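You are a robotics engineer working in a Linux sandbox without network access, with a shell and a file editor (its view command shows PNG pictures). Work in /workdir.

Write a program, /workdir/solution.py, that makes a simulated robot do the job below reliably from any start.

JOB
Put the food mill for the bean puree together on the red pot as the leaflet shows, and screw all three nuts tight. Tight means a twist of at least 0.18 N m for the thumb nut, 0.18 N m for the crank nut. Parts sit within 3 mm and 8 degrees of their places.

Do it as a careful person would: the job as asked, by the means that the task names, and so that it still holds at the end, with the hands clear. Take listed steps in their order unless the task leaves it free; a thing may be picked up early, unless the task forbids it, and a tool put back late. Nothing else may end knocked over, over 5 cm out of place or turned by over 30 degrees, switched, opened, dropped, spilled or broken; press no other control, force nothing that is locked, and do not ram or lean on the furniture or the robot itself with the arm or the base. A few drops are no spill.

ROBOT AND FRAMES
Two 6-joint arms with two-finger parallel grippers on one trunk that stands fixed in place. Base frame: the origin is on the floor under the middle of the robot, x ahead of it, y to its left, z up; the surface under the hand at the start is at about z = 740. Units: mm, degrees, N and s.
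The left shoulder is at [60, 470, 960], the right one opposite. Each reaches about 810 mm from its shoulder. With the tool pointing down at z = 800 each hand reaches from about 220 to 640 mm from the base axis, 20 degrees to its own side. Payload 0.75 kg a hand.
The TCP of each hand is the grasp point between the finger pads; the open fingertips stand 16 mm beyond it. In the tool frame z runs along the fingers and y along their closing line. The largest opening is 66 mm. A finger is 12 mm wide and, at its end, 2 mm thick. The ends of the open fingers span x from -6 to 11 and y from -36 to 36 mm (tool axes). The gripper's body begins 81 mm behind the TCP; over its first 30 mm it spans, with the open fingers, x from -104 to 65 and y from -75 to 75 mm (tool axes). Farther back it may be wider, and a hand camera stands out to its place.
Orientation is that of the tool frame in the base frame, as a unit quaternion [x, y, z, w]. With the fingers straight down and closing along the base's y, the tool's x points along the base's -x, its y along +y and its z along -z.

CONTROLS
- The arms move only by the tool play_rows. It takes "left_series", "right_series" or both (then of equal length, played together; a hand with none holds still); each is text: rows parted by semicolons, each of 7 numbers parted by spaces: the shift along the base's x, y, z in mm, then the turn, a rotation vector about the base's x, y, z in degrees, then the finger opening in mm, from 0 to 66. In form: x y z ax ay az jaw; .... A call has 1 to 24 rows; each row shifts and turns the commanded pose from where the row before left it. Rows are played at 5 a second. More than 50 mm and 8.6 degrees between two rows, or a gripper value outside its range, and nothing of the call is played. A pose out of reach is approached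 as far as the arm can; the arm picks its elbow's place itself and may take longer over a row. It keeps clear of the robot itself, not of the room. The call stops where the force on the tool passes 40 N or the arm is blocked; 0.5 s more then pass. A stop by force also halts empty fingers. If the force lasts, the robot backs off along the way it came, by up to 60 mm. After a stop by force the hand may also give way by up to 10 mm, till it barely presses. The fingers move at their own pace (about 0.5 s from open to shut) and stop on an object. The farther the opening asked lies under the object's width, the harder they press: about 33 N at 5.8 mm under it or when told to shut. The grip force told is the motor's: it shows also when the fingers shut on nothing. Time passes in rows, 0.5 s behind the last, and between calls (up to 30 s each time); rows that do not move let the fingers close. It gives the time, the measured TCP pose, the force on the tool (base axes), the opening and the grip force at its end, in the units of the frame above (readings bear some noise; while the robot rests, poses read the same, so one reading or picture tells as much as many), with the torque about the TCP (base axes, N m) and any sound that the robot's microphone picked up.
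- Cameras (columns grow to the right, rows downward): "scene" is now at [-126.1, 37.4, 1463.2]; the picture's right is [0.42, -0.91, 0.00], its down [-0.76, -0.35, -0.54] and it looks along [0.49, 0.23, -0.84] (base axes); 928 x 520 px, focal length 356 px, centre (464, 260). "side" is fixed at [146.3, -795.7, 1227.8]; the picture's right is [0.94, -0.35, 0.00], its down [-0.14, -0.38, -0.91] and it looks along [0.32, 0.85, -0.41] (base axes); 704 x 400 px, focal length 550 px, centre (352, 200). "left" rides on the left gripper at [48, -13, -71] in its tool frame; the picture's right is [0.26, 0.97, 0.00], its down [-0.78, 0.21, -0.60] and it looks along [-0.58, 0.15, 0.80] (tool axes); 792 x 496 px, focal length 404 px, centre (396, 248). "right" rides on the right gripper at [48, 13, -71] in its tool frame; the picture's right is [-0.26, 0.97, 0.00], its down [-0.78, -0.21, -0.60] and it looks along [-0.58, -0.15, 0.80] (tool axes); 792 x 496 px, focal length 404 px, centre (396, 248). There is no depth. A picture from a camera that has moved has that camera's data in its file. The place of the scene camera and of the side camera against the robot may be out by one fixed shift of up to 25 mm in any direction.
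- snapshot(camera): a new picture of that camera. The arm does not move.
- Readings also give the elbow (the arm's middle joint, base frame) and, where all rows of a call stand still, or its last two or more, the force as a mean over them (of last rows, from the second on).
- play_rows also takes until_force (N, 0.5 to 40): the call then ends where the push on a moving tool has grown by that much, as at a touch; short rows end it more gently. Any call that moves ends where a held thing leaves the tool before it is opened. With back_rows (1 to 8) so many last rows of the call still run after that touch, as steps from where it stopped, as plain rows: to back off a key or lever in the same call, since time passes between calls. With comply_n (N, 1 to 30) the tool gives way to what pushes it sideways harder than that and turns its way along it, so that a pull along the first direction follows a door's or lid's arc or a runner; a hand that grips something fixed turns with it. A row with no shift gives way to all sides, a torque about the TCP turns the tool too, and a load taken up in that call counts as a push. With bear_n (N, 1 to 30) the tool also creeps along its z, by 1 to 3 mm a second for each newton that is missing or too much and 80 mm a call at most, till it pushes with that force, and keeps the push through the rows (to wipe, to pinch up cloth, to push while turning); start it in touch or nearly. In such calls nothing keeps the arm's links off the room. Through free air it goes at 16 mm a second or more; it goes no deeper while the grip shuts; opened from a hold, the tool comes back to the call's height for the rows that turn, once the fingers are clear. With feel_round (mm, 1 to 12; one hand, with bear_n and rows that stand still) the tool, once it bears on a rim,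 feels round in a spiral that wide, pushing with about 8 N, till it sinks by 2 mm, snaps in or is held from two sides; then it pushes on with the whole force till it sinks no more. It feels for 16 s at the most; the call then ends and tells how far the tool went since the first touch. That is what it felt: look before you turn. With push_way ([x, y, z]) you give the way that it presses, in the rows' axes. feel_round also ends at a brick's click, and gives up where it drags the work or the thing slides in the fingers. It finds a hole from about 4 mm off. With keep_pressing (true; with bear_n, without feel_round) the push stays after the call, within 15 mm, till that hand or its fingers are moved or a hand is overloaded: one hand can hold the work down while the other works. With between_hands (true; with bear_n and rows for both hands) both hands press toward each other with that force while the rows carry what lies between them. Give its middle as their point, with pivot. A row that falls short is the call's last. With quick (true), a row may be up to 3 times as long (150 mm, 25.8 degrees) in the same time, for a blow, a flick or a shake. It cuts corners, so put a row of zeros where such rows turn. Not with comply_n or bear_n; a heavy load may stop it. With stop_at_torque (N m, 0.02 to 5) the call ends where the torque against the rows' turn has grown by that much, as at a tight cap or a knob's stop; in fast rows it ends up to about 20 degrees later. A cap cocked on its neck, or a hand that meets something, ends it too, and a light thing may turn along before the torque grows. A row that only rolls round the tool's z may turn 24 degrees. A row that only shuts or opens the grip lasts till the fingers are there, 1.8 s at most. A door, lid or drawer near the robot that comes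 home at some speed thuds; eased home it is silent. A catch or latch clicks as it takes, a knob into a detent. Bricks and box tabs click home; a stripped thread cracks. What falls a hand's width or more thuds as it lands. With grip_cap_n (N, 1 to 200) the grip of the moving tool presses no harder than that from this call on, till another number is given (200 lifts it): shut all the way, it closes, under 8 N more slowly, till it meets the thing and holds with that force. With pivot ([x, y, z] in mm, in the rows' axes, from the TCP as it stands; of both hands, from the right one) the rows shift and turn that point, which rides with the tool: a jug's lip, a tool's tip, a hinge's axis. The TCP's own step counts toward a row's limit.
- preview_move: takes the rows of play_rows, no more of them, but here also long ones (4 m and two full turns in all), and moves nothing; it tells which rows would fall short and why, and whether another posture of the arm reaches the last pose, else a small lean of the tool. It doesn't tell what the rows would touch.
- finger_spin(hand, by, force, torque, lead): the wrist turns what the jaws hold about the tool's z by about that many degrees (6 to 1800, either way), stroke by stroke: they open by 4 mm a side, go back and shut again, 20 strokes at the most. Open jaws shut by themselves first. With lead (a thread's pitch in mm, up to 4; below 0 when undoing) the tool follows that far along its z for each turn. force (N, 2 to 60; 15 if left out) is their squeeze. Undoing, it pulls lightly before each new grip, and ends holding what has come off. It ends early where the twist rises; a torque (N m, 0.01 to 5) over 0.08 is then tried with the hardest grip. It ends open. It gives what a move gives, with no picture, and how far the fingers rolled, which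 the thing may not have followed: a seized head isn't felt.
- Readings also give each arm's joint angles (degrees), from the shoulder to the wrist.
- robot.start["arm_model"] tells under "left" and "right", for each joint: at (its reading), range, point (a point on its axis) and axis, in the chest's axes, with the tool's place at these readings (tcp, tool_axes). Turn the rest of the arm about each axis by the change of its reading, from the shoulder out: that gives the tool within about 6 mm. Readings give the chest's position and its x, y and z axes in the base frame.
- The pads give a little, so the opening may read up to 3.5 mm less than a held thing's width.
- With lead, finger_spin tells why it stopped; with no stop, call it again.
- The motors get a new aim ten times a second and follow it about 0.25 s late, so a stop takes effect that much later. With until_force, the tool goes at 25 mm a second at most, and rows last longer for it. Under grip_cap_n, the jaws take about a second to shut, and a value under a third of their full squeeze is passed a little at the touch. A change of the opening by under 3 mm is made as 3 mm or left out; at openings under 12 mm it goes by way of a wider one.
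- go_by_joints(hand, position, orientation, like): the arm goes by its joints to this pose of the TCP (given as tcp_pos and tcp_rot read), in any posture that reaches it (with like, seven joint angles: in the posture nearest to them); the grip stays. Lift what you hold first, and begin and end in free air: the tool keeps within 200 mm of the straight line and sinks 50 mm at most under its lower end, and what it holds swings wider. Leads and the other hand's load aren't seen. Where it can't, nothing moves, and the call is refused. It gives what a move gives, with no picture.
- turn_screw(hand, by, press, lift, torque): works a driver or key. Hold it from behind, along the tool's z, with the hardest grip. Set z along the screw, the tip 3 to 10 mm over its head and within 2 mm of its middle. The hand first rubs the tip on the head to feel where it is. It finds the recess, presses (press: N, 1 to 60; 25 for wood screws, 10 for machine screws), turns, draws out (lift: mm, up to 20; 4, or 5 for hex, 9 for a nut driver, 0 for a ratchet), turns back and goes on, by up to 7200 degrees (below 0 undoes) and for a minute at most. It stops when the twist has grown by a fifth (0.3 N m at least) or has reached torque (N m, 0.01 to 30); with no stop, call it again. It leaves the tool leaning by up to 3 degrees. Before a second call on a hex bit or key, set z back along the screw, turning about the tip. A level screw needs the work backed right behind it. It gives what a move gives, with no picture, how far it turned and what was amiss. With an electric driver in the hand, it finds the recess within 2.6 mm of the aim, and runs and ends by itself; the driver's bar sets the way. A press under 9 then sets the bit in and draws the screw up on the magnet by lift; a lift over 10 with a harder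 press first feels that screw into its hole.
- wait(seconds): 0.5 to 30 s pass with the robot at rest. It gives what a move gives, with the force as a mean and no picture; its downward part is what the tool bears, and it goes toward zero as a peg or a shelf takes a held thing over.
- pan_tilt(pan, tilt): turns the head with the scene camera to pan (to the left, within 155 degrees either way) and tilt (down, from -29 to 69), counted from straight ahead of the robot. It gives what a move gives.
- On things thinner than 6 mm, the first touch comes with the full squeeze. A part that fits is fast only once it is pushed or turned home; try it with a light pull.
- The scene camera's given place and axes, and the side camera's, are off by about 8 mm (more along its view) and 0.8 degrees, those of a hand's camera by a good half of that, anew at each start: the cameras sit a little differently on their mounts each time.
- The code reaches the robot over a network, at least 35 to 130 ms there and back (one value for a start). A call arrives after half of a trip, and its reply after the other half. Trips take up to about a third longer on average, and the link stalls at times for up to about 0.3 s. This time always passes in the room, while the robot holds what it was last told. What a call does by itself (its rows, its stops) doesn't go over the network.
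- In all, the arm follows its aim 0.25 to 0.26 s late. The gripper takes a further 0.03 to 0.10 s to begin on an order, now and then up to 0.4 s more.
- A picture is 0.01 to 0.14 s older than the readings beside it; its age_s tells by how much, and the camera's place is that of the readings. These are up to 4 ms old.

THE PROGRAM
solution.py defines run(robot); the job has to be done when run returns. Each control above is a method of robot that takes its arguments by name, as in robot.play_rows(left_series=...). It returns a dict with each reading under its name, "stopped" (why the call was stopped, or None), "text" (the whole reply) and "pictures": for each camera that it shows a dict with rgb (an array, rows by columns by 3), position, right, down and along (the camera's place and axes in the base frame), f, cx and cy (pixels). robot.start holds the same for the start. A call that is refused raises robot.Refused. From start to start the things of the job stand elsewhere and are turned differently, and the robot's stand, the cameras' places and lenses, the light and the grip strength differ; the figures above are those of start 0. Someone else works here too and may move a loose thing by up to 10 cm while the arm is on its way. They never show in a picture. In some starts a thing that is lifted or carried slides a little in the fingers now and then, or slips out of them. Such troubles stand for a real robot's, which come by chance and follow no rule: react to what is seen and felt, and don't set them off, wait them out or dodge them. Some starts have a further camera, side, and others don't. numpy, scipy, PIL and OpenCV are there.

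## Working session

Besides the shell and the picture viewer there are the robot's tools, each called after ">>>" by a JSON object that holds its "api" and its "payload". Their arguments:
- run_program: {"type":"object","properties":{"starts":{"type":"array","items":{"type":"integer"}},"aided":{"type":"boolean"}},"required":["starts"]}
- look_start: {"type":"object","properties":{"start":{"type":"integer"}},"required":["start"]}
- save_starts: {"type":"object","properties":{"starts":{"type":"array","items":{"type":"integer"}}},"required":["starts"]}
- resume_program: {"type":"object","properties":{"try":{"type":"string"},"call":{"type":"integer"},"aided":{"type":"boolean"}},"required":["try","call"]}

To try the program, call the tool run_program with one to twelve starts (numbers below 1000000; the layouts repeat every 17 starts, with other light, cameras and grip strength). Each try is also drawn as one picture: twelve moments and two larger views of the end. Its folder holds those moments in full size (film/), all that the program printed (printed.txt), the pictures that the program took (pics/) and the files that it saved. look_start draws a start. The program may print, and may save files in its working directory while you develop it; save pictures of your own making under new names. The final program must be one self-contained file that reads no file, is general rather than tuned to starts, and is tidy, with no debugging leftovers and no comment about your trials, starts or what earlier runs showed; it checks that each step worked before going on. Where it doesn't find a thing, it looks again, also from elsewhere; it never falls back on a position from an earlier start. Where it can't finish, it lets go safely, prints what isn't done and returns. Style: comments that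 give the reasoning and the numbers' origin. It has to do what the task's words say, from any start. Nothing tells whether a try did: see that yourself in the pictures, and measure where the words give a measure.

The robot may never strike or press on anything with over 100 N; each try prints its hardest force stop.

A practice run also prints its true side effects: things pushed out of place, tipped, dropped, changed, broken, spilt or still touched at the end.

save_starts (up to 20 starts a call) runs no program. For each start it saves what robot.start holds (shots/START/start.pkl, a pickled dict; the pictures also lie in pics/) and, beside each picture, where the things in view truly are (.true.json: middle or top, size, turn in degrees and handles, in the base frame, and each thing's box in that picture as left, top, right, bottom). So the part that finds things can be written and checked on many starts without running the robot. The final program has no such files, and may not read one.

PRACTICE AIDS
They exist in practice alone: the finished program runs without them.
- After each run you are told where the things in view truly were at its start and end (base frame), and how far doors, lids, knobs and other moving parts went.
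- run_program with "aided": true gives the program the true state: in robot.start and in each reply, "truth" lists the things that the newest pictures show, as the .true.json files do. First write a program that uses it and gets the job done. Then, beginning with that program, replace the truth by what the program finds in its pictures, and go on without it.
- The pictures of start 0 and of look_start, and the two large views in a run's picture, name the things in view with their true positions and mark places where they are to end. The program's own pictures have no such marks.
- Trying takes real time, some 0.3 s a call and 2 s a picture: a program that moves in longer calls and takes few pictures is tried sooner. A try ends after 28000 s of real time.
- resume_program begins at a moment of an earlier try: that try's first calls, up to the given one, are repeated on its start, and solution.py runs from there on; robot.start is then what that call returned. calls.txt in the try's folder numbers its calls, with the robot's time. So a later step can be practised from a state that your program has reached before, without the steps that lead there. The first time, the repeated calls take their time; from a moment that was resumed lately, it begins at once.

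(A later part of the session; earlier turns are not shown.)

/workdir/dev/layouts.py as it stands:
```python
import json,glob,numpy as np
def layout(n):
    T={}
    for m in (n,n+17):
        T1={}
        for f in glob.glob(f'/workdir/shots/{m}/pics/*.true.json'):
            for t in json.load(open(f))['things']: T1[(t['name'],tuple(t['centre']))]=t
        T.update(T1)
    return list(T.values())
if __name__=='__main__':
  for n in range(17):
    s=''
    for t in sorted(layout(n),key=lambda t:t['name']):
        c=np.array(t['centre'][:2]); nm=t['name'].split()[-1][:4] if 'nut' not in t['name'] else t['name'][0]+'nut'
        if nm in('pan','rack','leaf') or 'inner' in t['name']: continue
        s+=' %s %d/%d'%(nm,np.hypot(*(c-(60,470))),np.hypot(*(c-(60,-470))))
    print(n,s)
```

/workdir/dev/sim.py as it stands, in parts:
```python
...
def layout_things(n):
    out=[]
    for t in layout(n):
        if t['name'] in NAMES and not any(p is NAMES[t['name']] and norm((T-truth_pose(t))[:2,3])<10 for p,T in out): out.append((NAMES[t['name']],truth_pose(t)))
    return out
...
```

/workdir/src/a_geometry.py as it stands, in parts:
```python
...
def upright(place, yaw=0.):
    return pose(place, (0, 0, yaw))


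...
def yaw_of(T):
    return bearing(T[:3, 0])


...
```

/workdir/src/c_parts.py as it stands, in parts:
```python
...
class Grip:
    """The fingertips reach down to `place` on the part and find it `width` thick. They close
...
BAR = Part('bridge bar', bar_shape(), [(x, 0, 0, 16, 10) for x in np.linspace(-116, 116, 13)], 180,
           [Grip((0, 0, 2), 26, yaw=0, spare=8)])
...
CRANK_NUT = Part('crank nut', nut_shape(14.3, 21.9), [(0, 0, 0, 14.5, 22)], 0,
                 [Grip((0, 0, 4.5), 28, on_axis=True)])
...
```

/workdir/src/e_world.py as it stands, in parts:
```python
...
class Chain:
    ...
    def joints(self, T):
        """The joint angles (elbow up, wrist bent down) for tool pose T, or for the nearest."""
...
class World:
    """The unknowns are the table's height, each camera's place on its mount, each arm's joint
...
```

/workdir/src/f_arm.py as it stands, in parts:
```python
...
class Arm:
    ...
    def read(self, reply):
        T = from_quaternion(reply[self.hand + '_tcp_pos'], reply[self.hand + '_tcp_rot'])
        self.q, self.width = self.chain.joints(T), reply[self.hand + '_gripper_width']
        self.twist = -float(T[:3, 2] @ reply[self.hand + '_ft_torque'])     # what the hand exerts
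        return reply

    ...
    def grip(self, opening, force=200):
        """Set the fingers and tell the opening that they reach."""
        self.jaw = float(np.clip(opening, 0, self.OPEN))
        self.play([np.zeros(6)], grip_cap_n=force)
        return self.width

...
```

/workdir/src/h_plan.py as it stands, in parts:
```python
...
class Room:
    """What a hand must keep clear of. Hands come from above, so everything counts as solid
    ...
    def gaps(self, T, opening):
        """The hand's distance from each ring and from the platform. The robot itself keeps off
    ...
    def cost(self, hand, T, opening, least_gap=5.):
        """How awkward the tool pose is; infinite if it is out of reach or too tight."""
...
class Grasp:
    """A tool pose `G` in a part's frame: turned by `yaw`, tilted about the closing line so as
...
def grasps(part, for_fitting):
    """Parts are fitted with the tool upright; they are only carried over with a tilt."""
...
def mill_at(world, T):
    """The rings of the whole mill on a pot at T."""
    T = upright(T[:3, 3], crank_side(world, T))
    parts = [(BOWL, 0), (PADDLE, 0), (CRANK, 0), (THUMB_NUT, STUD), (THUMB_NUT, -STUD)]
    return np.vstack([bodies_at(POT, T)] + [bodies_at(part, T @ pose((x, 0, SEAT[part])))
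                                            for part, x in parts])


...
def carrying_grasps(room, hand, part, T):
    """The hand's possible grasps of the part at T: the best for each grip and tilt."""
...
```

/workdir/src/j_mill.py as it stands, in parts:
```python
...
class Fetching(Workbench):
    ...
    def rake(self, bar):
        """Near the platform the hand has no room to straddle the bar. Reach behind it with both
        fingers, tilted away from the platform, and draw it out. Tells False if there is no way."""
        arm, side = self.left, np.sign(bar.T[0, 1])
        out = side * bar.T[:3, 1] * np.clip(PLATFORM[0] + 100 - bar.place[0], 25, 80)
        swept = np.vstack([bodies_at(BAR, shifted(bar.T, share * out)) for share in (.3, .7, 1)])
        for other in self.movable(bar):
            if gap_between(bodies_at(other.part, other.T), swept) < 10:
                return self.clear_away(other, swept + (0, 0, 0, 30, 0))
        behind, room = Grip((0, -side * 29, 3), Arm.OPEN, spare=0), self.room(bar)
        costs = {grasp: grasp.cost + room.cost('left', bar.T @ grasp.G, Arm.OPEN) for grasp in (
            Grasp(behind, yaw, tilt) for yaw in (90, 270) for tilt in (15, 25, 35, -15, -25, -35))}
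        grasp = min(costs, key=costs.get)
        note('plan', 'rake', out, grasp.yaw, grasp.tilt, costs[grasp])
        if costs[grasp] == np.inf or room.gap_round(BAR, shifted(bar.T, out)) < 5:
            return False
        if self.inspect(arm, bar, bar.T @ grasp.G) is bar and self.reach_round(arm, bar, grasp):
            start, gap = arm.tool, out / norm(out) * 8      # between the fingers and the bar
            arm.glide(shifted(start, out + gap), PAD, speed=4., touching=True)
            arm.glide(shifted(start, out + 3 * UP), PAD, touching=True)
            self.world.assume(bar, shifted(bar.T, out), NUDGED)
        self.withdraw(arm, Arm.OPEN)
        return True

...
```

```bash
cd /workdir; cat src/k_nuts.py src/l_pot.py src/m_job.py
```

```text
# ----------------------------------------------------------------------------------------
# Screwing the nuts on.
# ----------------------------------------------------------------------------------------

STROKE = (-166., 166.)          # the wrist rolls 175 degrees either way
LET_GO = 50.                    # an opening that clears the nut, and the knob beside it
THREAD = 6 * 360.               # a nut goes down by 6 mm, at a pitch of 1 mm
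# The job asks for 0.18 N m. A reading scatters by 0.04, so the mean of two has to be 3.5 sigma
# above that, or the mean of five 2 sigma.
TIGHT, TIGHT_ENOUGH = 0.28, 0.22


class Screwing(Assembly):
    def __init__(self, robot):
        super().__init__(robot)
        self.tight = []                         # the nuts that are done
        self.turned, self.drags = 0., []        # of the nut at hand: its turn, the wrist's friction
        self.fork = None                        # the right hand's pose while it holds the crank

    def height_of(self, nut):
        """How far the nut still is above what it is to clamp."""
        return nut.place[2] - self.world.table - SEAT[nut.part]

    def round_nut(self, nut, above=0.):
        """The tool's pose with the wrist's axis on the nut and the pads on its upper 12.5 mm."""
        tips = self.world.table + SEAT[nut.part] + nut.part.height - 12.5 + above
        tips += np.clip(self.height_of(nut), 0, ON_THREAD[nut.part])
        T = level(self.left.tool)
        return shifted(T, np.r_[nut.place[:2], tips] - carried(T, (0, 0, FINGERTIP)))

    def regrip(self, nut, roll):
        """Open, roll back, set the wrist's axis on the nut and shut."""
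        arm, tips = self.left, (0, 0, FINGERTIP)
        arm.grip(LET_GO)
        self.steady_crank()
        arm.roll(roll)
        self.drags.append(abs(arm.twist))
        self.world.assume(nut, righted(nut.T), (4, 4, 1.5, .3, .3, 1))
        if not self.confirm(self.look(arm), nut, NUDGED):
            raise Trouble('the %s is not seen on its thread' % nut.part.name)
        T = self.round_nut(nut)
        for _ in range(4):
            error = arm.error(T, tips)
            if norm(error[:2]) > 1.6 or abs(error[2]) > 2.5:
                arm.glide(T, tips, rest=2)
        arm.grip(0)
        note('regrip: nut up', self.height_of(nut), nut.place[:2], 'err', arm.error(T, tips)[:5], 'w', arm.width, 'drag', self.drags[-1])
        if not nut.part.grips[0].agrees(arm.width):
            raise Trouble('the %s is not between the fingers' % nut.part.name)

    def tighten(self, last_roll):
        """Turn on in steps of 3.5 degrees, each of which adds about 0.07 N m once the nut bears
        and nothing yields. Tells whether it got tight; weak fingers slip short of the aim."""
        arm, twists, drag = self.left, [0.], float(np.median(self.drags))
        while arm.rolled < last_roll and len(twists) < 26 and np.mean(twists[-2:]) < TIGHT:
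            arm.roll(arm.rolled + 3.5)
            twists.append(arm.twist - drag)
        note('tighten', drag, np.array(twists))
        return np.mean(twists[-2:]) >= TIGHT or np.mean(twists[-5:]) > TIGHT_ENOUGH

    def screw(self, nut, rolls):
        """Run the nut, which the fingers hold, down stroke by stroke till the twist rises, then
        tighten it. A twist that rises early comes from a finger that has met something."""
        arm = self.left
        for _ in range(int(1.7 * THREAD / (rolls[1] - rolls[0])) + 3):
            start = arm.rolled
            stopped = start < rolls[1] - 15 and arm.roll(rolls[1], 11., stop_at_torque=0.11)['stopped']
            self.turned += arm.rolled - start
            note('stroke', self.turned / 360, arm.twist, stopped and stopped[20:70])
            if stopped and (self.turned > .75 * THREAD or self.height_of(nut) < 2):
                self.regrip(nut, np.clip(arm.rolled - 40, rolls[0], rolls[1] - 90))
                if self.tighten(rolls[1]):
                    self.tight.append(nut)
                    arm.grip(LET_GO)
                    return
            self.regrip(nut, rolls[0])
        raise Trouble('the %s does not get tight' % nut.part.name)

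    def hold_nut(self, part, rolls):
        """Have the fingers shut on a nut that is on its thread: the last one if that isn't
        tight yet, or else a new one."""
        arm, nut = self.left, self.mill[-1]
        if nut.part is part and nut not in self.tight:
            roll = np.mean(rolls)
            facing = upright((0, 0, 0), bearing(nut.place - arm.chain.shoulder) - roll) @ DOWN
            self.travel(arm, self.overhead(arm, shifted(facing, nut.place)))
            arm.jaw = LET_GO
            for above in (25, 0):
                self.confirm(self.look(arm), nut, NUDGED)
                arm.glide(self.round_nut(nut, above))
            self.regrip(nut, rolls[0])
            return nut
        self.insert(part, (rolls[0], rolls[1] - 40))
        held, self.held['left'] = self.held['left'], None
        self.mill.append(self.stand(part, arm.tool @ held.T, JUST_FITTED, None))
        self.turned, self.drags = 0., []
        return self.mill[-1]

    def screw_thumb_nut(self):
        self.screw(self.hold_nut(THUMB_NUT, STROKE), STROKE)
        self.withdraw(self.left, LET_GO)
        self.view_mill(PUSHED)

    def square_bowl(self):
        """Screwing the thumb nuts may drag the bowl round on the pot. Turn it back by the bar's
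        middle, where that puts no twist on the nuts."""
        arm, pot, bowl, bar = self.left, self.mill[0], self.mill[1], self.in_mill(BAR)[0]
        for _ in range(3):
            askew = wrap(yaw_of(bowl.T) - yaw_of(pot.T), 180)
            note('bowl askew', askew)
            grasp = fitting_grasp(Room(self.world, []), BAR, bar.T, None)
            if abs(askew) < 4 or grasp is None or self.close_in(arm, bar, grasp) is None:
                return
            goal = arm.rolled + askew
            for _ in range(3):
                arm.roll(goal + (goal - arm.rolled) / 4, rate=2.)
            self.withdraw(arm, grasp.grip.opening)
            self.view_mill(PUSHED)

    # --- the crank nut: the shaft would turn with it, so the right hand holds the crank ---

    def hold_crank(self, G):
        """Slide the right hand's fingers round the knob, to the pose G in the crank's frame. They
        leave it 2 mm either side, so that they can't tilt the crank or pull at the mill."""
        arm, crank, T = self.right, Thing(CRANK), self.in_mill(CRANK)[0].T
        arm.jaw = LET_GO
        self.travel(arm, T @ G @ pose((0, 0, -110)), speed=30.)
        for distance in (45, 0):
            # This posture is new to the arm's model, so the knob is measured from here.
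            self.fork, view = T @ G, self.look(arm)
            if not self.confirm(view, self.world.assume(crank, T, (5, 5, 5, .5, .5, 2)), NUDGED):
                raise Trouble('the crank is not seen by the right hand')
            note('knob', change_between(T, crank.T))
            T, self.fork = crank.T, crank.T @ G
            arm.glide(self.fork @ pose((0, 0, -distance)), FORK)
            arm.settle(self.fork @ pose((0, 0, -distance)), FORK, within=1.5, tries=2)
        arm.grip(30)

    def steady_crank(self, within=4.):
        """The right wrist yields to the crank's push and sags with time: bring it back."""
        for _ in range(3):
            if self.fork is not None and norm(self.right.error(self.fork, FORK)[:3]) > within:
                note('fork off by', self.right.error(self.fork, FORK))
                self.right.glide(self.fork, FORK, speed=3.)

    def release_crank(self):
        arm = self.right
        arm.grip(LET_GO)
        arm.glide(arm.tool @ pose((0, 0, -90)), speed=10.)
        self.fork = None
        self.park(arm)
        arm.jaw = arm.OPEN

    def square_crank(self, G):
        """Lead the held crank by its knob till it lies along the bar, and let it go. The square's
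        play leaves the paddle 7 degrees behind it, so the crank is set 3 degrees ahead."""
        crank, bar = self.in_mill(CRANK)[0], self.in_mill(BAR)[0]
        for attempt in range(3):
            askew = wrap(yaw_of(crank.T) - yaw_of(bar.T), 180) - 3
            note('crank askew', askew)
            if attempt and abs(askew) < 3.5:
                return
            if attempt:
                self.park(self.left)
                self.hold_crank(G)
            # The fingers have to cross their play, which is worth 1.5 degrees, before they push.
            turn = -askew - 1.5 * (np.sign(askew) if attempt else -1)
            self.fork = self.fork @ inv(G) @ upright((0, 0, 0), turn) @ G
            self.steady_crank(within=2.)
            self.release_crank()
            for thing in self.in_mill(PADDLE) + [crank]:
                self.world.assume(thing, thing.T @ upright((0, 0, 0), -askew), TOUCHED)
            self.confirm(self.view_mill(PUSHED), crank, (1.5, 1.5, .3, .5, .5, 8))

    def screw_crank_nut(self):
        crank = self.in_mill(CRANK)[0]
        cost, fork = fork_round_knob(self.room(crank, *self.in_mill(CRANK_NUT)), crank.T)
        note('fork', cost, fork[:3, 3], fork[:3, 2])
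        if cost == np.inf:
            raise Trouble('the right hand does not reach the crank')
        # The long side of the left gripper's body has to keep 65 degrees off the right hand.
        away = wrap(bearing(crank.place - self.left.chain.shoulder) - bearing(-fork[:3, 2]))
        rolls = max((STROKE[0], away - 65), (away + 65, STROKE[1]), key=np.diff)
        note('rolls', away, rolls)
        G = inv(crank.T) @ fork
        nut = self.hold_nut(CRANK_NUT, rolls)
        self.hold_crank(G)
        self.screw(nut, rolls)
        self.withdraw(self.left, LET_GO)
        self.square_crank(G)


# ----------------------------------------------------------------------------------------
# Drawing the pot to where the hands can work on it. It is too heavy to lift, so it slides.
# ----------------------------------------------------------------------------------------

def work_cost(world, T, spare):
    """How awkward a mill at T is to work on. The left hand must stand upright over both studs,
    and the right one must reach the knob from the crank's side. `spare` mm are left in hand."""
    left, right = (world.chains[hand].shoulder for hand in ('left', 'right'))
    along = crank_side(world, T)
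    stud = max(norm((T[:3, 3] + side * STUD * heading(along) - left)[:2]) for side in (1, -1))
    to_right = right - T[:3, 3] - KNOB * heading(along)
    knob, aside = norm(to_right[:2]), abs(wrap(bearing(to_right) - along))
    if stud > 562 - spare or knob > 748 - spare or aside > 55 - spare / 2:
        return np.inf
    return max(stud - 530, 0) / 6 + max(knob - 710, 0) / 8


def slide(A, B, count):
    """Poses on the way from A to B: the middle goes straight while the yaw turns evenly."""
    return [upright(A[:3, 3] + share * (B - A)[:3, 3],
                    yaw_of(A) + share * wrap(yaw_of(B) - yaw_of(A)))
            for share in np.linspace(0, 1, count + 1)[1:]]


class PotMoving(Screwing):
    IN_THE_WAY, SHUT_IN = 7., 6.                # costs, in which 30 mm of sliding count 1

    def hindrances(self, pot, site):
        """The rings that the pot sweeps on its way to the site and that the mill takes there,
        and what each other thing costs. It is in the way if the pot would meet it, and shut in
        if no hand could take it from beside the mill."""
        swept = np.vstack([bodies_at(POT, T) for T in slide(pot.T, site, 4)])
        mill, costs = mill_at(self.world, site), {}
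        for thing in self.standing:
            part, rings = thing.part, bodies_at(thing.part, thing.T)
            if part is LEAFLET:
                near = site is not pot.T and gap_between(rings, np.r_[swept, mill]) < 14
                costs[thing] = np.inf if near else 0.
            elif part is not POT:
                beside = bodies_at(POT, site) if part is BOWL else mill     # the bowl goes first
                room = Room(self.world, self.loose(LEAFLET), [beside], spare=2.)
                gap = gap_between(rings, beside)
                costs[thing] = np.clip(40 - gap, 0, 45) / 15
                if site is not pot.T and gap_between(rings, swept) < 14:
                    costs[thing] = self.IN_THE_WAY
                elif gap < 90 and not any(can_take(room, way, part, thing.T)
                                          for way in (TILTED, RIGHT_HAND)):
                    costs[thing] = self.SHUT_IN
        return np.r_[swept, mill], costs

    def best_site(self, pot):
        """Where the pot had best stand: near, little turned, and with little to clear away."""
        sites = []
        for place in grid((280, 0), (620, 400), 12.).reshape(-1, 3) + self.world.table * UP:
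            for turn in range(-75, 76, 15):
                T = upright(place, yaw_of(pot.T) + turn)
                cost = work_cost(self.world, T, 12) + norm(place - pot.place) / 30 + abs(turn) / 5
                if cost < np.inf and self.on_table([(*place[:2], 0, 84, 0)]):
                    sites.append((cost, T))
        best, least = None, np.inf
        for cost, T in sorted(sites, key=lambda site: site[0]):
            if cost < least:
                cost += sum(self.hindrances(pot, T)[1].values())
            if cost < least and self.rim_grasp(pot, T, Room(self.world, self.loose(LEAFLET))):
                best, least = T, cost
        if best is None:
            raise Trouble('no place is found where both hands reach the pot')
        return best

    def rim_grasp(self, pot, site, room):
        """The pot trails the fingers, so they take the rim on the side that leads. The handles
        are at 0 and 180 degrees."""
        best, least = None, np.inf
        for around in (*range(30, 151, 15), *range(210, 331, 15)):
            for yaw in POT_RIM.yaws:
                grasp = Grasp(POT_RIM, yaw)
                grasp.G = upright((0, 0, 0), around) @ grasp.G
                astray = wrap(bearing((site - pot.T)[:3, 3]) - yaw_of(pot.T) - around - 90)
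                cost = abs(astray) / 3 + sum(room.cost('left', T @ grasp.G, POT_RIM.opening)
                                             for T in (pot.T, *slide(pot.T, site, 2)))
                rolls = [self.left.chain.joints(T @ grasp.G)[5] for T in (pot.T, site)]
                if cost < least and abs(rolls[1] - rolls[0]) < 150:
                    best, least = grasp, cost
        return best

    def drag(self, pot, site):
        arm, grasp = self.left, self.rim_grasp(pot, site, self.room(pot))
        if grasp is None:
            raise Trouble('no way is found to take hold of the pot')
        if self.close_in(arm, pot, grasp) is None:
            return
        G = inv(pot.T) @ arm.tool
        count = int(max(norm((site - pot.T)[:3, 3]) / 5, abs(yaw_of(inv(pot.T) @ site)))) + 1
        arm.follow([self.world.joints_for('left', T @ G) for T in slide(pot.T, site, count)], 2,
                   touching=True)
        arm.haul(site @ G, within=2.)
        note('dragged', arm.error(site @ G))
        self.world.assume(pot, righted(arm.tool @ inv(G)), (8, 8, .2, .1, .1, 8))
        self.withdraw(arm, POT_RIM.opening + 6)

    def place_pot(self):
        """Have the pot stand where the mill can be built on it, with room round it."""
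        arm = self.left
        for _ in range(16):
            pot = self.require(POT)
            facing = upright((0, 0, 0), bearing(pot.place - arm.chain.shoulder)) @ DOWN
            pot = self.inspect(arm, pot, facing)
            if pot is None:
                continue
            site = pot.T if work_cost(self.world, pot.T, 0) < np.inf else self.best_site(pot)
            reserved, costs = self.hindrances(pot, site)
            blockers = [thing for thing in costs if costs[thing] >= self.SHUT_IN]
            note('site', 'pot at', pot.place[:2], yaw_of(pot.T), 'to', site[:2, 3], yaw_of(site), [b.part.name for b in blockers])
            if any(self.clear_away(thing, reserved + (0, 0, 0, 15, 0)) for thing in blockers):
                continue
            if site is pot.T:
                self.mill = [pot]
                return
            if self.IN_THE_WAY in costs.values():
                raise Trouble('the way of the pot can not be cleared')
            self.drag(pot, site)
        raise Trouble('the pot could not be brought within reach')


# ----------------------------------------------------------------------------------------
# The job.
# ----------------------------------------------------------------------------------------

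LEAFLET_ORDER = (POT, BOWL, SIEVE, PADDLE, BUSH, BAR, THUMB_NUT, THUMB_NUT, CRANK, CRANK_NUT)
MOST_TRIES = 6                                  # for one step


class Job(PotMoving):
    def done(self):
        """How many of the leaflet's steps are done."""
        return sum(thing.part not in ON_THREAD or thing in self.tight for thing in self.mill)

    def do_step(self, part):
        if part is POT:
            self.place_pot()
        elif part is THUMB_NUT:
            self.screw_thumb_nut()
        elif part is CRANK_NUT:
            self.screw_crank_nut()
        else:
            if part is CRANK:
                self.square_bowl()
            self.put_on(part)

    def free_hands(self):
        """Put back what is still held, and bring both hands clear of everything."""
        for arm in (self.left, self.right):
            arm.take_over(arm.play([np.zeros(6)] * 2))
            if self.held[arm.hand] and arm.width > 1.5:
                self.rise(arm)
                self.set_down(arm, self.taken_from, by_sight=False)
            self.held[arm.hand] = None
            if arm is self.right and self.fork is not None:
                self.release_crank()
            self.withdraw(arm, arm.jaw or arm.width + 18)
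            self.park(arm)

    def take_stock(self, part):
        """After a mishap with this part, find out how things stand now."""
        if len(self.mill) > self.done():        # a nut has to show that it is still on its thread
            self.mill.pop()
        self.survey()
        if self.mill and part in self.missing():               # it may have slipped on to its seat
            self.stand(part, self.on_carrier(part, self.next_seat(part)), JUST_FITTED, None)
        in_mill = [thing for thing in self.loose(part) if thing.rise is None]
        if in_mill:
            self.admit(in_mill[0])
        elif part is BOWL:                      # someone may have moved the empty pot
            self.mill = []

    def work(self):
        """Do step after step; after a mishap, take stock and try again."""
        mishaps, upset = [], False
        while self.done() < len(LEAFLET_ORDER) and mishaps.count(self.done()) < MOST_TRIES:
            step = self.done()
            try:
                if upset:
                    self.free_hands()
                    self.take_stock(LEAFLET_ORDER[step])
                else:
                    self.do_step(LEAFLET_ORDER[step])
                upset = False
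                checkpoint(self, '%d_%d' % (self.done(), len(mishaps)))
            except (Trouble, self.robot.Refused) as trouble:
                note('TROUBLE', trouble)
                print('Trouble with the %s: %s.' % (LEAFLET_ORDER[step].name, trouble))
                mishaps.append(step)
                upset = True


def run(robot):
    job = Job(robot)
    job.work()
    try:
        job.free_hands()
    except (Trouble, robot.Refused) as trouble:
        print('The hands may not be clear: %s.' % trouble)
    undone = [part.name for part in LEAFLET_ORDER[job.done():]]
    print('Not done: %s.' % ', '.join(undone) if undone else 'The mill is together and tight.')
```

```bash
cd /workdir; cat dev/mock.py dev/hooks.py; cat /tmp/dbg.py
```

```text
"""Kinematic dry run: python dev/mock.py LAYOUT[:seed] ... ; fake fits, real planning."""
exec(open('/workdir/dev/sim.py').read())
for _f in sorted(glob.glob('/workdir/src/z_*.py')): exec(compile(open(_f).read(),_f,'exec'))
import time,traceback
VERB=os.environ.get('V'); PSLIP=float(os.environ.get('SLIP',0)); PMOVE=float(os.environ.get('MOVE',0))
def note(*a):
    if VERB or a[0] in('plan','site','fork','TROUBLE','blocker'): LOG.append(' '.join(str(np.round(x,1) if isinstance(x,(float,np.floating,np.ndarray)) else x) for x in a))
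def trace(*a): pass
def checkpoint(*a): pass
Arm.SAG=Arm.SAG*0; Arm.BAND=Arm.BAND*0; Arm.BAND_PER_LOAD=Arm.BAND_PER_LOAD*0
RealFinder=Finder; real_slopes=View.find_slopes
def quat(T):
    r=rotvec(T[:3,:3])*RAD; a=norm(r); return list(np.r_[r/max(a,1e-9)*np.sin(a/2),np.cos(a/2)])
def segdist(a,b,c,d):
    t=np.linspace(0,1,12)[:,None]; P=a+t*(b-a); Q=c+t*(d-c); return np.linalg.norm(P[:,None]-Q,axis=2).min()
def TH(p,T):
    t=Thing(p); t.T=T; return t
class Mock:
    class Refused(Exception): pass
    def __init__(s,n,seed=None):
        s.start=pickle.load(open('/workdir/shots/%d/start.pkl'%n,'rb')); View.find_slopes=real_slopes
        s.w=World(s.start); s.hull=RealFinder(s.w,View('scene',s.start['pictures']['scene'])).table_top()
        f=glob.glob('/workdir/runs/018_start%d/survey.pkl'%n)
        if f:
            p=dict(pickle.load(open(f[0],'rb'))[1][0][1]); p['rgb']=cv2.imdecode(p['rgb'],1); s.hull=RealFinder(s.w,View('scene',p)).table_top()
        View.find_slopes=lambda v:None
        s.parts=[[p,T] for p,T in layout_things(n)]
        L=leaflet(n); pot=[T for p,T in s.parts if p is POT][0]
        s.parts.append([LEAFLET,upright((*L['centre'][:2],740),L['yaw']) if L['centre'][0]<1500 else upright((pot[0,3]+300,pot[1,3],740),-90)])
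        s.rng=np.random.default_rng(seed); s.ev=np.random.default_rng(n+100*(seed or 0))
        if seed is not None: s.shuffle()
        s.first=[(p,T.copy()) for p,T in s.parts]
        s.T={h:from_quaternion(s.start[h+'_tcp_pos'],s.start[h+'_tcp_rot']) for h in('left','right')}
        s.C=dict(s.T); s.width={'left':66.,'right':66.}; s.held={'left':None,'right':None}; s.calls=s.rows=s.pics=0; s.warned={}; s.turn={}; s.twist=0
    def shuffle(s):
        for e in s.parts:
            if e[0] is LEAFLET: continue
            for _ in range(200):
                big=e[0] in(POT,BOWL)
                T=upright(e[1][:3,3]+np.r_[s.rng.uniform(-1,1,2)*(35 if big else 80),0],yaw_of(e[1])+s.rng.uniform(-1,1)*(20 if big or e[0] is BAR else 180))
                room=Room(s.w,[TH(p,t) for p,t in s.parts if t is not e[1]])
                B=bodies_at(e[0],T)
                if room.gap_round(e[0],T)>22 and all(cv2.pointPolygonTest(s.hull,tuple(b[:2]),True)>min(b[3],60) for b in B) and min(norm((T[:3,3]-c.shoulder)[:2]) for c in s.w.chains.values())<680: e[1]=T; break
    def warn(s,key,text,val):
        if key not in s.warned: s.warned[key]=[val,len(LOG),text]; LOG.append('')
        w=s.warned[key]
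        if val<=w[0]: w[0]=val; LOG[w[1]]='   !! %s %.1f (call %d)'%(text,val,s.calls)
    def reply(s,stopped=None):
        s.calls+=1; o={'stopped':stopped,'t':0,'pictures':{}}
        for h,T in s.T.items(): o.update({h+'_tcp_pos':list(T[:3,3]),h+'_tcp_rot':quat(T),h+'_gripper_width':s.width[h],h+'_ft_torque':list(-T[:3,2]*s.twist),h+'_wrist_force':[0,0,0]})
        return o
    def check(s,h):
        T=s.T[h]; held=s.held[h]; c=s.w.chains[h]; q=c.joints(T)
        if c.stretch(T)>598: s.warn((h,'reach',s.pics),h+' stretch',-c.stretch(T))
        if np.any(q<c.limits[:,0]+2) or np.any(q>c.limits[:,1]-2): s.warn((h,'lim',s.pics),h+' limit %s'%q.round(),0)
        for e in s.parts:
            if held and e is held[0] or norm((e[1]-T)[:2,3])>420: continue
            R=Room(s.w,[TH(e[0],e[1])]); R.rings=R.rings[2:]
            near=norm((e[1]-T)[:2,3])<(130 if e[0] in(BOWL,POT) else 75 if e[0] is CRANK else 14)
            g=R.gaps(T,s.width[h])[:-1]
            if len(g) and g.min()<(-1 if near else 3): s.warn((h,e[0].name,s.pics),'%s hand near %s'%(h,e[0].name),g.min())
            if held and held[0][0] is not POT and norm((held[0][1]-s.pot()[1])[:2,3])>5 and not(held[0][0] is THUMB_NUT and 105<norm((held[0][1]-s.pot()[1])[:2,3])<121) or held and held[0][0] is POT:
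                B=bodies_at(*held[0]); rr=R.rings[R.rings[:,4]>held[0][1][2,3]-3]
                if len(rr):
                    d=(np.hypot(B[:,:1]-rr[:,0],B[:,1:2]-rr[:,1])-B[:,3:4]-rr[:,3]).min()
                    if d<3: s.warn((h,'load',e[0].name,s.pics),'%s load near %s'%(held[0][0].name,e[0].name),d)
        g=Room(s.w,[]).gaps(T,s.width[h]).min()
        if g<4: s.warn((h,'stand',s.pics),h+' hand near stand',g)
        o='left' if h=='right' else 'right'
        if norm((s.T[o]-T)[:3,3])<330:
            d=np.linalg.norm(carried(T,hand_points(round(s.width[h])))[:,None]-carried(s.T[o],hand_points(round(s.width[o]))),axis=2).min()
            if d<14: s.warn(('hands',),'hands close',d)
    def floor(s,e):
        d=norm((e[1]-s.pot()[1])[:2,3])
        if e[0] is POT or abs(d-STUD*(e[0] is THUMB_NUT))>8: return 740.
        return 740+SEAT[e[0]]+max(ON_THREAD.get(e[0],0)*(1-s.turn.get(id(e),0)/2160),0)
    def pot(s): return [e for e in s.parts if e[0] is POT][0]
    def play_rows(s,left_series=None,right_series=None,**opt):
        h='left' if left_series else 'right'; rows=[[float(x) for x in r.split()] for r in (left_series or right_series).split(';')]
        assert len(rows)<=24
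        for r in rows:
            r=np.array(r); T=s.C[h]; roll=norm(np.cross(r[3:6],T[:3,2]))<.5 and norm(r[:3])<.1; s.rows+=1
            assert norm(r[:3])<=50 and norm(r[3:6])<=(24 if roll else 8.6) and 0<=r[6]<=66,r
            N=pose(turn=r[3:6])@T; N[:3,3]=T[:3,3]+r[:3]; s.C[h]=N; held=s.held[h]
            if held: N=shifted(N,UP*max(s.floor(held[0])-(N@held[1])[2,3],0))
            s.T[h]=N
            if held and held[0][0] is not POT and not roll and s.ev.random()<PSLIP and (N@held[1])[2,3]>s.floor(held[0])+8:
                e=held[0]; e[1]=upright((*e[1][:2,3],s.floor(e)),yaw_of(e[1])); LOG.append('EVENT slip %s at %s'%(e[0].name,e[1][:3,3].round()))
                if s.floor(e)==740:
                    for _ in range(99):
                        if Room(s.w,[TH(p,t) for p,t in s.parts if t is not e[1]]).gap_round(e[0],e[1])>3: break
                        e[1]=shifted(e[1],np.r_[s.ev.normal(0,15,2),0])
                s.held[h]=None; s.width[h]=0.3; s.C[h]=N; return s.reply('x'*20+'the held thing left')
            if not held and not roll and norm(r[:3])>25 and s.ev.random()<PMOVE:
                e=s.parts[s.ev.integers(len(s.parts)-1)]
                if e[1][2,3]<741 and not(e[0] is POT and any(T[2,3]>745 for p,T in s.parts)):
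                    for _ in range(50):
                        T=shifted(e[1],heading(s.ev.uniform(0,360))*s.ev.uniform(30,100)); B=bodies_at(e[0],T)
                        if Room(s.w,[TH(p,t) for p,t in s.parts if t is not e[1]]).gap_round(e[0],T)>15 and all(cv2.pointPolygonTest(s.hull,tuple(b[:2]),True)>min(b[3],60) for b in B):
                            LOG.append('EVENT move %s by %s'%(e[0].name,(T-e[1])[:2,3].round())); e[1]=T; break
            if held and r[6]>s.width[h]+1:
                e=held[0]
                e[1]=upright((*e[1][:2,3],s.floor(e)),yaw_of(e[1])); s.held[h]=held=None
            if not held:
                s.width[h]=r[6]
                if r[6]==0:
                    tip=carried(N,PAD); best=[]
                    for e in s.parts:
                        p=carried(inv(e[1]),tip)
                        if e[0] is POT: best.append((abs(norm(p[:2])-92)+abs(p[2]-68)/3,e,6))
                        if e[0] is BAR: best.append((abs(p[1])+max(abs(p[0])-100,0)+abs(p[2]-8),e,26))
                        best+=[(norm(p-g.place-7*UP),e,g.width) for g in e[0].grips]
                    d,e,w=min(best,key=lambda b:b[0])
                    if d<12: s.held[h]=held=(e,inv(N)@e[1]); s.width[h]=w-1
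            s.twist=.07 if roll and norm(r[3:6])>.1 else 0
            if held:
                e=held[0]; e[1]=N@held[1]
                if roll and e[0] in ON_THREAD:
                    s.turn[id(e)]=s.turn.get(id(e),0)+r[3:6]@T[:3,2]; s.twist+=max(s.turn[id(e)]-2160,0)*.02
                    if s.twist>.07+opt.get('stop_at_torque',9): s.C[h]=N; return s.reply('x'*20+'the torque grew')
            if not held and r[6]==66:
                for e in s.parts:
                    p=carried(inv(e[1]),carried(N,PAD))
                    if e[0] is BAR and e[1][2,3]<741 and p[2]<14 and abs(p[0])<50 and abs(p[1])<21: e[1]=e[1]@pose((0,p[1]-21*np.sign(p[1]),0))
            if norm(r[:6])>0: s.check(h)
        return s.reply()
    def preview_move(s,**k): return s.reply()
    def pan_tilt(s,pan,tilt): return s.reply()
    def snapshot(s,camera):
        o=s.reply(); s.pics+=1; p=dict(s.start['pictures'][camera])
        E=s.T[camera]@s.w.mounts[camera] if camera!='scene' else pose((-126,22,1463))@upright((0,0,0),14)@pose(turn=(0,52,0))@np.array([[0,0,1,0],[-1,0,0,0],[0,-1,0,0],[0,0,0,1.]])
        p.update(position=E[:3,3],right=E[:3,0],down=E[:3,1],along=E[:3,2]); o['pictures'][camera]=p; return o
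class Fit:
    def __init__(s,view,shape,guess,cov,others=()):
        s.camera,s.joints,s.given=view.camera,view.joints,view.given; s.T,s.support,s.shown=guess,0.,0.
        c=[]
        for p,T in M.parts:
            if p.shape is shape:
                T=inv(view.given)@T; off=yaw_of(inv(guess)@T); T=T@upright((0,0,0),wrap(off,p.period or 1e-3)-off); d=change_between(guess,T)
                c.append((d@np.linalg.solve(cov+np.eye(6)*.5,d),T))
        if not c: return
        d,T=min(c,key=lambda e:e[0]); o=Outline(view,shape,T if d<40 else guess,others); s.shown=len(o)/max(o.possible,1)
        if d>40 or len(o)<12: return
        s.T,s.support=T,.7; s.root=np.linalg.cholesky(min(1,40/len(o))/.36*.7*o.gain.T@o.gain+1e-7*np.eye(6)).T; s.wish=np.zeros(6)
class Finder:
    def __init__(s,world,view): s.view=view; s.known=[]
    def table_top(s): return M.hull
    def explain(s,part,T): s.known.append((part,T))
    def search(s,part,area,allowed=None):
        return [(.5,T.copy()) for p,T in M.parts if p is part and T[2,3]<745 and np.all(T[:2,3]>area[0]) and np.all(T[:2,3]<area[1]) and not any(q is p and norm((U-T)[:3,3])<15 for q,U in s.known) and len(Outline(s.view,p.shape,inv(s.view.given)@T))>12]
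best_yaw=lambda view,part,T,others:T
if os.environ.get('T'): exec(open(os.environ['T']).read())
for a in sys.argv[1:]:
    n,*seed=map(int,a.split(':')); LOG=[]; M=Mock(n,*seed); t0=time.process_time()
    try: (globals().get('main') or run)(M)
    except Exception: LOG.append(traceback.format_exc(limit=-3))
    print('=== %s calls %d rows %d pics %d cpu %.0f'%(a,M.calls,M.rows,M.pics,time.process_time()-t0)); print('\n'.join(l for l in LOG[:70] if os.environ.get('Q') is None or not l.startswith('plan')),flush=True)
    im=plot(n,[e for e in M.first if e[0] is not LEAFLET],[e for e in M.parts if e[0] is not LEAFLET]); cv2.polylines(im,[np.array([px(p[0]) for p in M.hull])],True,(0,100,200),1); cv2.imwrite('/tmp/mock_%s.png'%a.replace(':','_'),im)


# ======================= development hooks =======================
import pickle, os, time, sys
np.set_printoptions(suppress=True, linewidth=220, precision=2)
NAMES={'enamel pot':POT,'mill bowl':BOWL,'sieve disc':SIEVE,'mill paddle':PADDLE,'spacer bush':BUSH,'bridge bar':BAR,'crank':CRANK,'thumb nut':THUMB_NUT,'crank nut':CRANK_NUT}
DEV={'calls':0,'t':0,'truth':{},'n':0,'last':None}
class Proxy:
    def __init__(self,robot): self._r=robot; self.start=robot.start; self.Refused=robot.Refused
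    def __getattr__(self,name):
        f=getattr(self._r,name)
        def call(**k):
            o=f(**k); DEV['calls']+=1; DEV['t']=o.get('t',DEV['t'])
            if 'left_tcp_pos' in o: DEV['last']=o
            if o.get('sound'): note('SOUND',o['sound'])
            if o.get('stopped') and 'torque' not in o['stopped']: note('STOPPED',o['stopped'])
            if o.get('truth'):
                DEV['truth']=o['truth']
                with open('truth.txt','a') as g:
                    for t in truths():
                        if t['name'] in NAMES: print(DEV['calls'],t['name'],t['centre'],'yaw',t['yaw'],'tilt',t['tilt'],t['foot_top_z'],file=g)
            return o
        return call
def note(*a):
    with open('notes.txt','a') as f: print('[%d %.0fs]'%(DEV['calls'],DEV['t']),*[np.round(x,2) if isinstance(x,(float,np.floating)) else x for x in a],file=f)
def truths():
    t=DEV['truth']; return t['things'] if isinstance(t,dict) else t
TRACE={'view':None,'items':[]}
def flush_trace():
    v=TRACE['view']
    if v is not None and TRACE['items']:
        im=cv2.resize(TRACE['rgb'][...,::-1],None,fx=2,fy=2,interpolation=cv2.INTER_CUBIC)
        for k,(name,pix,good,sup,shown) in enumerate(TRACE['items']):
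            for p in pix: cv2.circle(im,tuple(np.rint(((p+.5)*2-.5)*16).astype(int)),16,(0,255,0) if good else (255,0,255),-1,cv2.LINE_AA,4)
            cv2.putText(im,'%s %.2f %.2f'%(name,sup,shown),(8,28+26*k),0,.8,(0,200,0) if good else (255,0,255),2)
        cv2.imwrite('fit_%04d.jpg'%TRACE['call'],im,[cv2.IMWRITE_JPEG_QUALITY,70])
    TRACE['items']=[]
def trace(bench,view,thing,fit,good):
    if view is not TRACE['view']: flush_trace(); TRACE.update(view=view,rgb=view.rgb,call=DEV['calls'])
    T0=bench.world.seen_from(view,thing)
    o=Outline(view,thing.part.shape,fit.T,bench.covering(view,thing))
    TRACE['items'].append((thing.part.name+('*' if thing.hand else ''),o.pixels,good,fit.support,fit.shown))
    with open('fits.txt','a') as f: print(DEV['calls'],view.camera,thing.part.name,'held' if thing.hand else '','OK' if good else '--','sup %.2f shown %.2f'%(fit.support,fit.shown),change_between(T0,fit.T),file=f)
def _named():
    out={k:v for k,v in globals().items() if isinstance(v,Part) or (isinstance(v,type) and v.__module__==Part.__module__)}
    for k,v in list(out.items()):
        if isinstance(v,Part):
            for i,g in enumerate(v.grips): out['%s.%d'%(k,i)]=g
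    return out
def checkpoint(job,label,extra=None):
    flush_trace()
    ids={id(v):k for k,v in _named().items()}; ids[id(job.robot)]='robot'
    class P(pickle.Pickler):
        def persistent_id(s,o): return ids.get(id(o))
    with open('ck_%s.pkl'%label,'wb') as f: P(f).dump((job,DEV['calls'],extra))
    note('=== checkpoint',label,'call',DEV['calls'],'cpu %.0f'%time.process_time())
def restore(robot,path):
    names=_named(); names['robot']=robot
    class U(pickle.Unpickler):
        def persistent_load(s,k): return names[k]
    job,DEV['calls'],extra=U(open(path,'rb')).load()
    return job,extra
_run=globals().get('run')
def run(robot):
    robot=Proxy(robot)
    try: (globals().get('main') or _run)(robot)
    finally: flush_trace(); note('end cpu %.0f'%time.process_time())
exec(open('/workdir/dev/sim.py').read())
s=pickle.load(open('/workdir/shots/0/start.pkl','rb')); w=World(s)
c=w.chains['left']; print(c.limits,c.upper,c.fore,c.hand,c.crook)
for n in range(17):
    T=[T for p,T in layout_things(n) if p is BAR][0]
    room=Room(w,[])
    out=[]
    for g in grasps(BAR,True):
        G=T@g.G; out.append((g.yaw,g.lean,round(room.cost('left',G,g.grip.opening),1),room.gaps(G,g.grip.opening).round().tolist(),c.joints(G).round().tolist()))
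    print(n,T[:2,3],round(yaw_of(T)),min(out,key=lambda o:o[2]))
    if n==0: print(*out,sep='\n')
```

```bash
cd /workdir; cat dev/sim.py; cat > /tmp/dbg2.py <<'E'
exec(open('/workdir/dev/sim.py').read())
s=pickle.load(open('/workdir/shots/0/start.pkl','rb')); w=World(s)
c=w.chains['left']; print(c.limits)
for n in range(17):
    T=[T for p,T in layout_things(n) if p is BAR][0]; print(n,T[:2,3].round(),round(yaw_of(T)),end='; ')
print()
T=[T for p,T in layout_things(0) if p is BAR][0]
room=Room(w,[])
side=np.sign(T[0,1])
behind=Grip((0,-side*29,3),66,spare=0)
for yaw in (90,270):
  for tilt in (0,15,25,35,-15,-25,-35):
    g=Grasp(behind,yaw,tilt); G=T@g.G
    print(yaw,tilt,room.cost('left',G,66),room.gaps(G,66).round(),c.joints(G).round(),G[:3,3].round(),G[:3,2].round(2))
for g in grasps(BAR,True):
    G=T@g.G; print(g.yaw,g.lean,round(room.cost('left',G,g.grip.opening),1),room.gaps(G,g.grip.opening).round().tolist(),c.joints(G).round().tolist())
E
python /tmp/dbg2.py
```

```text
exec(open('/workdir/dev/lib.py').read().replace("os.path.dirname(os.path.abspath(__file__))","'/workdir/dev'"))
sys.path.insert(0,'/workdir/dev')
from layouts import layout
NAMES={'enamel pot':POT,'mill bowl':BOWL,'sieve disc':SIEVE,'mill paddle':PADDLE,'spacer bush':BUSH,'bridge bar':BAR,'crank':CRANK,'thumb nut':THUMB_NUT,'crank nut':CRANK_NUT}
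def truth_pose(t):
    p=NAMES[t['name']]; c=np.array(t['centre'],float); c[2]=t['foot_top_z'][0]
    if p is CRANK: c-=33*heading(t['yaw'])
    return upright(c,t['yaw'])
def layout_things(n):
    out=[]
    for t in layout(n):
        if t['name'] in NAMES and not any(p is NAMES[t['name']] and norm((T-truth_pose(t))[:2,3])<10 for p,T in out): out.append((NAMES[t['name']],truth_pose(t)))
    return out
def leaflet(n): return ([t for t in layout(n) if t['name']=='leaflet']+[dict(centre=[2000,0,0],yaw=0)])[0]
S=0.42
def px(p): return (int((760-p[1])*S),int((860-p[0])*S))
def plot(n,things,extra=()):
    im=np.full((int(860*S),int(1250*S),3),255,np.uint8)
    cv2.line(im,px((186,760)),px((186,-500)),(0,0,0),1)
    cv2.circle(im,px((60,470)),int(572*S),(255,150,150),1); cv2.circle(im,px((60,-470)),int(585*S),(150,150,255),1); cv2.circle(im,px((60,-470)),int(700*S),(200,200,255),1)
    L=leaflet(n); P=carried(upright(L['centre'],L['yaw']),[(-210,-96,0),(210,-96,0),(210,96,0),(-210,96,0)]); cv2.polylines(im,[np.array([px(p) for p in P])],True,(0,150,150),1)
    for col,lst in (((0,0,0),things),((0,160,0),extra)):
      for p,T in lst:
        for r in bodies_at(p,T): cv2.circle(im,px(r),int(r[3]*S),(0,0,255) if p in(POT,CRANK_NUT) and col==(0,0,0) else col,1)
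        cv2.putText(im,p.name.split()[-1][:3] if p is not THUMB_NUT else 'tn',px(T[:3,3]+(0,-14,0)),0,.35,(200,0,200),1)
    cv2.putText(im,str(n),(5,20),0,.7,(0,0,0),2)
    return im
[[-175.  175.]
 [-104.   70.]
 [   2.  178.]
 [-175.  175.]
 [-105.  126.]
 [-175.  175.]]
0 [231. 336.] -96; 1 [298. 515.] 57; 2 [392. 315.] -93; 3 [333. 455.] 89; 4 [390. 415.] -54; 5 [371. 286.] -96; 6 [345. 366.] 89; 7 [268. 360.] 113; 8 [422. 334.] -94; 9 [271. 548.] 100; 10 [327. 400.] 81; 11 [332. 397.] 84; 12 [313. 445.] -91; 13 [340. 543.] -99; 14 [316. 405.] -91; 15 [311. 361.] -89; 16 [438. 405.] -169; 
90 0 inf [25.  0.] [ 42.   9. 154.  -0.  17.  36.] [204. 339. 759.] [ 0. -0. -1.]
90 15 inf [6. 0.] [ 54.   8. 162. -89.  11. 136.] [201. 339. 761.] [ 0.26 -0.03 -0.97]
90 25 inf [0. 0.] [  65.   12.  165. -115.   24.  174.] [200. 339. 761.] [ 0.42 -0.04 -0.91]
90 35 inf [0. 0.] [  78.   20.  167. -116.   38. -169.] [198. 339. 761.] [ 0.57 -0.06 -0.82]
90 -15 inf [49.  0.] [ 35.  15. 145.  13.  34.  17.] [206. 339. 759.] [-0.26  0.03 -0.97]
90 -25 inf [66.  0.] [ 31.  21. 138.  15.  45.  13.] [207. 338. 758.] [-0.42  0.04 -0.91]
90 -35 inf [85.  3.] [ 29.  27. 132.  16.  55.  10.] [209. 338. 757.] [-0.57  0.06 -0.82]
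270 0 inf [0. 0.] [  43.    9.  154.    0.   17. -143.] [201. 339. 759.] [-0.  0. -1.]
270 15 inf [11.  0.] [  35.   15.  145.   13.   34. -163.] [203. 339. 761.] [-0.26  0.03 -0.97]
270 25 inf [31.  6.] [  31.   20.  139.   15.   45. -167.] [205. 339. 761.] [-0.42  0.04 -0.91]
270 35 inf [52.  6.] [  29.   26.  132.   16.   56. -170.] [206. 339. 761.] [-0.57  0.06 -0.82]
270 -15 inf [0. 0.] [ 55.   8. 162. -92.  11. -40.] [198. 339. 759.] [ 0.26 -0.03 -0.97]
270 -25 inf [0. 0.] [  66.   13.  166. -117.   24.   -3.] [197. 340. 758.] [ 0.42 -0.04 -0.91]
270 -35 inf [0. 0.] [  80.   21.  167. -117.   38.   13.] [196. 340. 757.] [ 0.57 -0.06 -0.82]
0 0 inf [46.0, 0.0] [38.0, 12.0, 149.0, 0.0, 19.0, -58.0]
0 8 inf [35.0, 0.0] [43.0, 9.0, 154.0, -25.0, 11.0, -29.0]
0 -8 inf [58.0, 0.0] [35.0, 14.0, 144.0, 8.0, 29.0, -68.0]
180 0 inf [35.0, 0.0] [38.0, 12.0, 149.0, -0.0, 19.0, 122.0]
180 8 inf [48.0, 0.0] [34.0, 14.0, 144.0, 8.0, 29.0, 111.0]
180 -8 inf [23.0, 0.0] [42.0, 9.0, 154.0, -25.0, 11.0, 151.0]
```

View /workdir/start0/pics/000_scene.png

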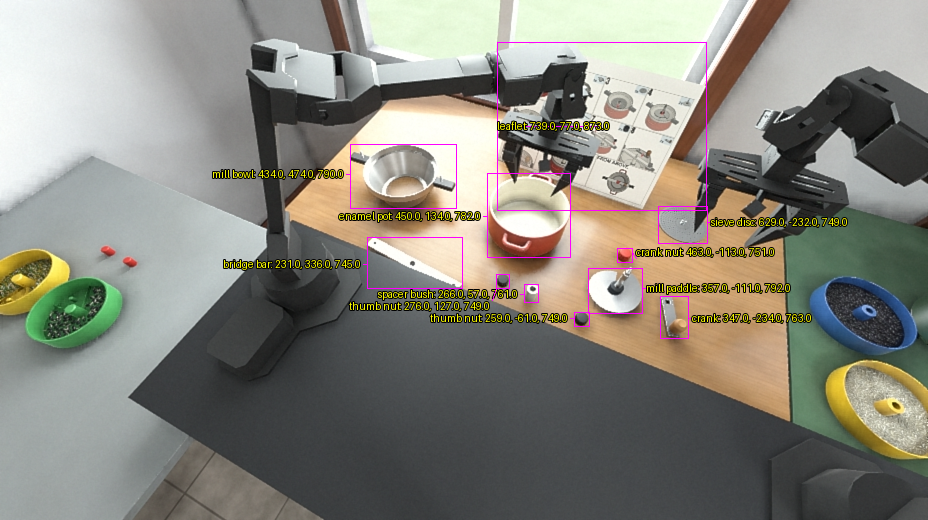

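```bash
cd /workdir; python - <<'E'
import re
p='src/j_mill.py'; s=open(p).read()
s=s.replace("""            Grasp(behind, yaw, tilt) for yaw in (90, 270) for tilt in (15, 25, 35, -15, -25, -35))}
""","""            Grasp(behind, yaw + skew, tilt) for yaw in (90, 270) for skew in (0, 6, -6)
            for tilt in (15, 25, 35, -15, -25, -35))}
""")
open(p,'w').write(s)
E
(python dev/mock.py 0 > /tmp/m0.txt 2>&1 &); python dev/mock.py 12 > /tmp/m12.txt 2>&1; sleep 20; cat /tmp/m0.txt /tmp/m12.txt
```

```text
The mill is together and tight.
=== 0 calls 637 rows 4044 pics 167 cpu 82
site pot at [450. 134.] -87.0 to [448. 180.] -102.0 []
site pot at [448. 180.] -102.0 to [448. 180.] -102.0 []
plan mill bowl ('left', 90, 0, 0, False)
blocker crank nut
plan crank nut ('right', 75, 0, 0, array([282.,  -4.]))
plan sieve disc ('right', 315, 20, 0, array([478., -60.]))
plan sieve disc ('left', 210, 28, 0, array([492., 444.]))
plan sieve disc ('left', 270, 0, 0, False)
plan paddle ('left', 300, 20, 0, array([492., 444.]))
plan paddle ('left', 0, 0, 0, False)
plan spacer bush ('left', 45, 0, 0, False)
plan rake [54.7 -5.7 -0. ] 276 25 22.5
   !! left hand near bridge bar 0.0 (call 238)
plan bridge bar ('left', 180, 0, 0, False)
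plan thumb nut ('left', 315, -28, 0, array([296., 318.]))
plan thumb nut ('left', 345, 0, 0, False)
plan thumb nut ('left', 150, 0, 0, False)
plan crank ('right', 210, 0, 0, array([260., 132.]))
plan crank ('left', 0, 0, -8, False)
fork 19.7 [433.5 111.9 891.7] [ 0.2  0.9 -0.3]
plan crank nut ('left', 255, 0, 0, False)
   !! hands close 3.3 (call 598)
Trouble with the crank nut: no way is found to take up the crank nut.
Trouble with the crank nut: no way is found to take up the crank nut.
Trouble with the crank nut: no way is found to take up the crank nut.
Trouble with the crank nut: no way is found to take up the crank nut.
Trouble with the crank nut: no way is found to take up the crank nut.
Trouble with the crank nut: no way is found to take up the crank nut.
Not done: crank nut.
=== 12 calls 501 rows 3097 pics 142 cpu 72
site pot at [532. 190.] -88.0 to [484. 192.] -118.0 []
site pot at [484. 192.] -118.0 to [484. 192.] -118.0 []
plan mill bowl ('left', 90, 0, 0, False)
plan sieve disc ('right', 0, 0, 0, array([310., -88.]))
plan sieve disc ('left', 240, 10, 0, array([450., 430.]))
plan sieve disc ('left', 240, 0, 0, False)
plan paddle ('left', 120, -28, 0, array([464., 458.]))
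   !! paddle load near mill bowl -5.3 (call 134)
plan paddle ('left', 90, 0, 0, False)
plan spacer bush ('left', 30, 35, 0, array([478., 360.]))
plan spacer bush ('left', 15, 0, 0, False)
plan bridge bar ('left', 0, 0, 0, False)
plan thumb nut ('left', 30, -28, 0, array([352., 444.]))
plan thumb nut ('left', 60, 0, 0, False)
plan thumb nut ('left', 225, 0, 0, False)
plan crank ('left', 0, 0, 8, False)
fork 24.1 [451.9 130.2 891.7] [ 0.2  0.9 -0.3]
TROUBLE no way is found to take up the crank nut
fork 24.1 [451.9 130.2 891.7] [ 0.2  0.9 -0.3]
TROUBLE no way is found to take up the crank nut
fork 24.1 [451.9 130.2 891.7] [ 0.2  0.9 -0.3]
TROUBLE no way is found to take up the crank nut
fork 24.1 [451.9 130.2 891.7] [ 0.2  0.9 -0.3]
TROUBLE no way is found to take up the crank nut
fork 24.1 [451.9 130.2 891.7] [ 0.2  0.9 -0.3]
TROUBLE no way is found to take up the crank nut
fork 24.1 [451.9 130.2 891.7] [ 0.2  0.9 -0.3]
TROUBLE no way is found to take up the crank nut
```

```bash
cd /workdir; cat > /tmp/dbg3.py <<'E'
exec(open('/workdir/dev/sim.py').read())
s=pickle.load(open('/workdir/shots/12/start.pkl','rb')); w=World(s)
print([(p.name,T[:2,3].round()) for p,T in layout_things(12)])
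site=upright((484,192,740),-118)
T=[T for p,T in layout_things(12) if p is CRANK_NUT][0]
room=Room(w,[],[mill_at(w,site)],spare=2.)
for h in ('left','right'):
    print(h,[(round(c,1),g.yaw,g.tilt) for c,g in carrying_grasps(room,h,CRANK_NUT,T)])
E
python /tmp/dbg3.py
```

```text
[('pot', array([532., 190.])), ('mill bowl', array([513., 520.])), ('sieve disc', array([ 468., -153.])), ('paddle', array([448.,   6.])), ('spacer bush', array([ 332., -174.])), ('bridge bar', array([313., 445.])), ('crank', array([298., 224.])), ('thumb nut', array([358., 112.])), ('thumb nut', array([333.,  -6.])), ('crank nut', array([642., -34.]))]
left []
right []
```

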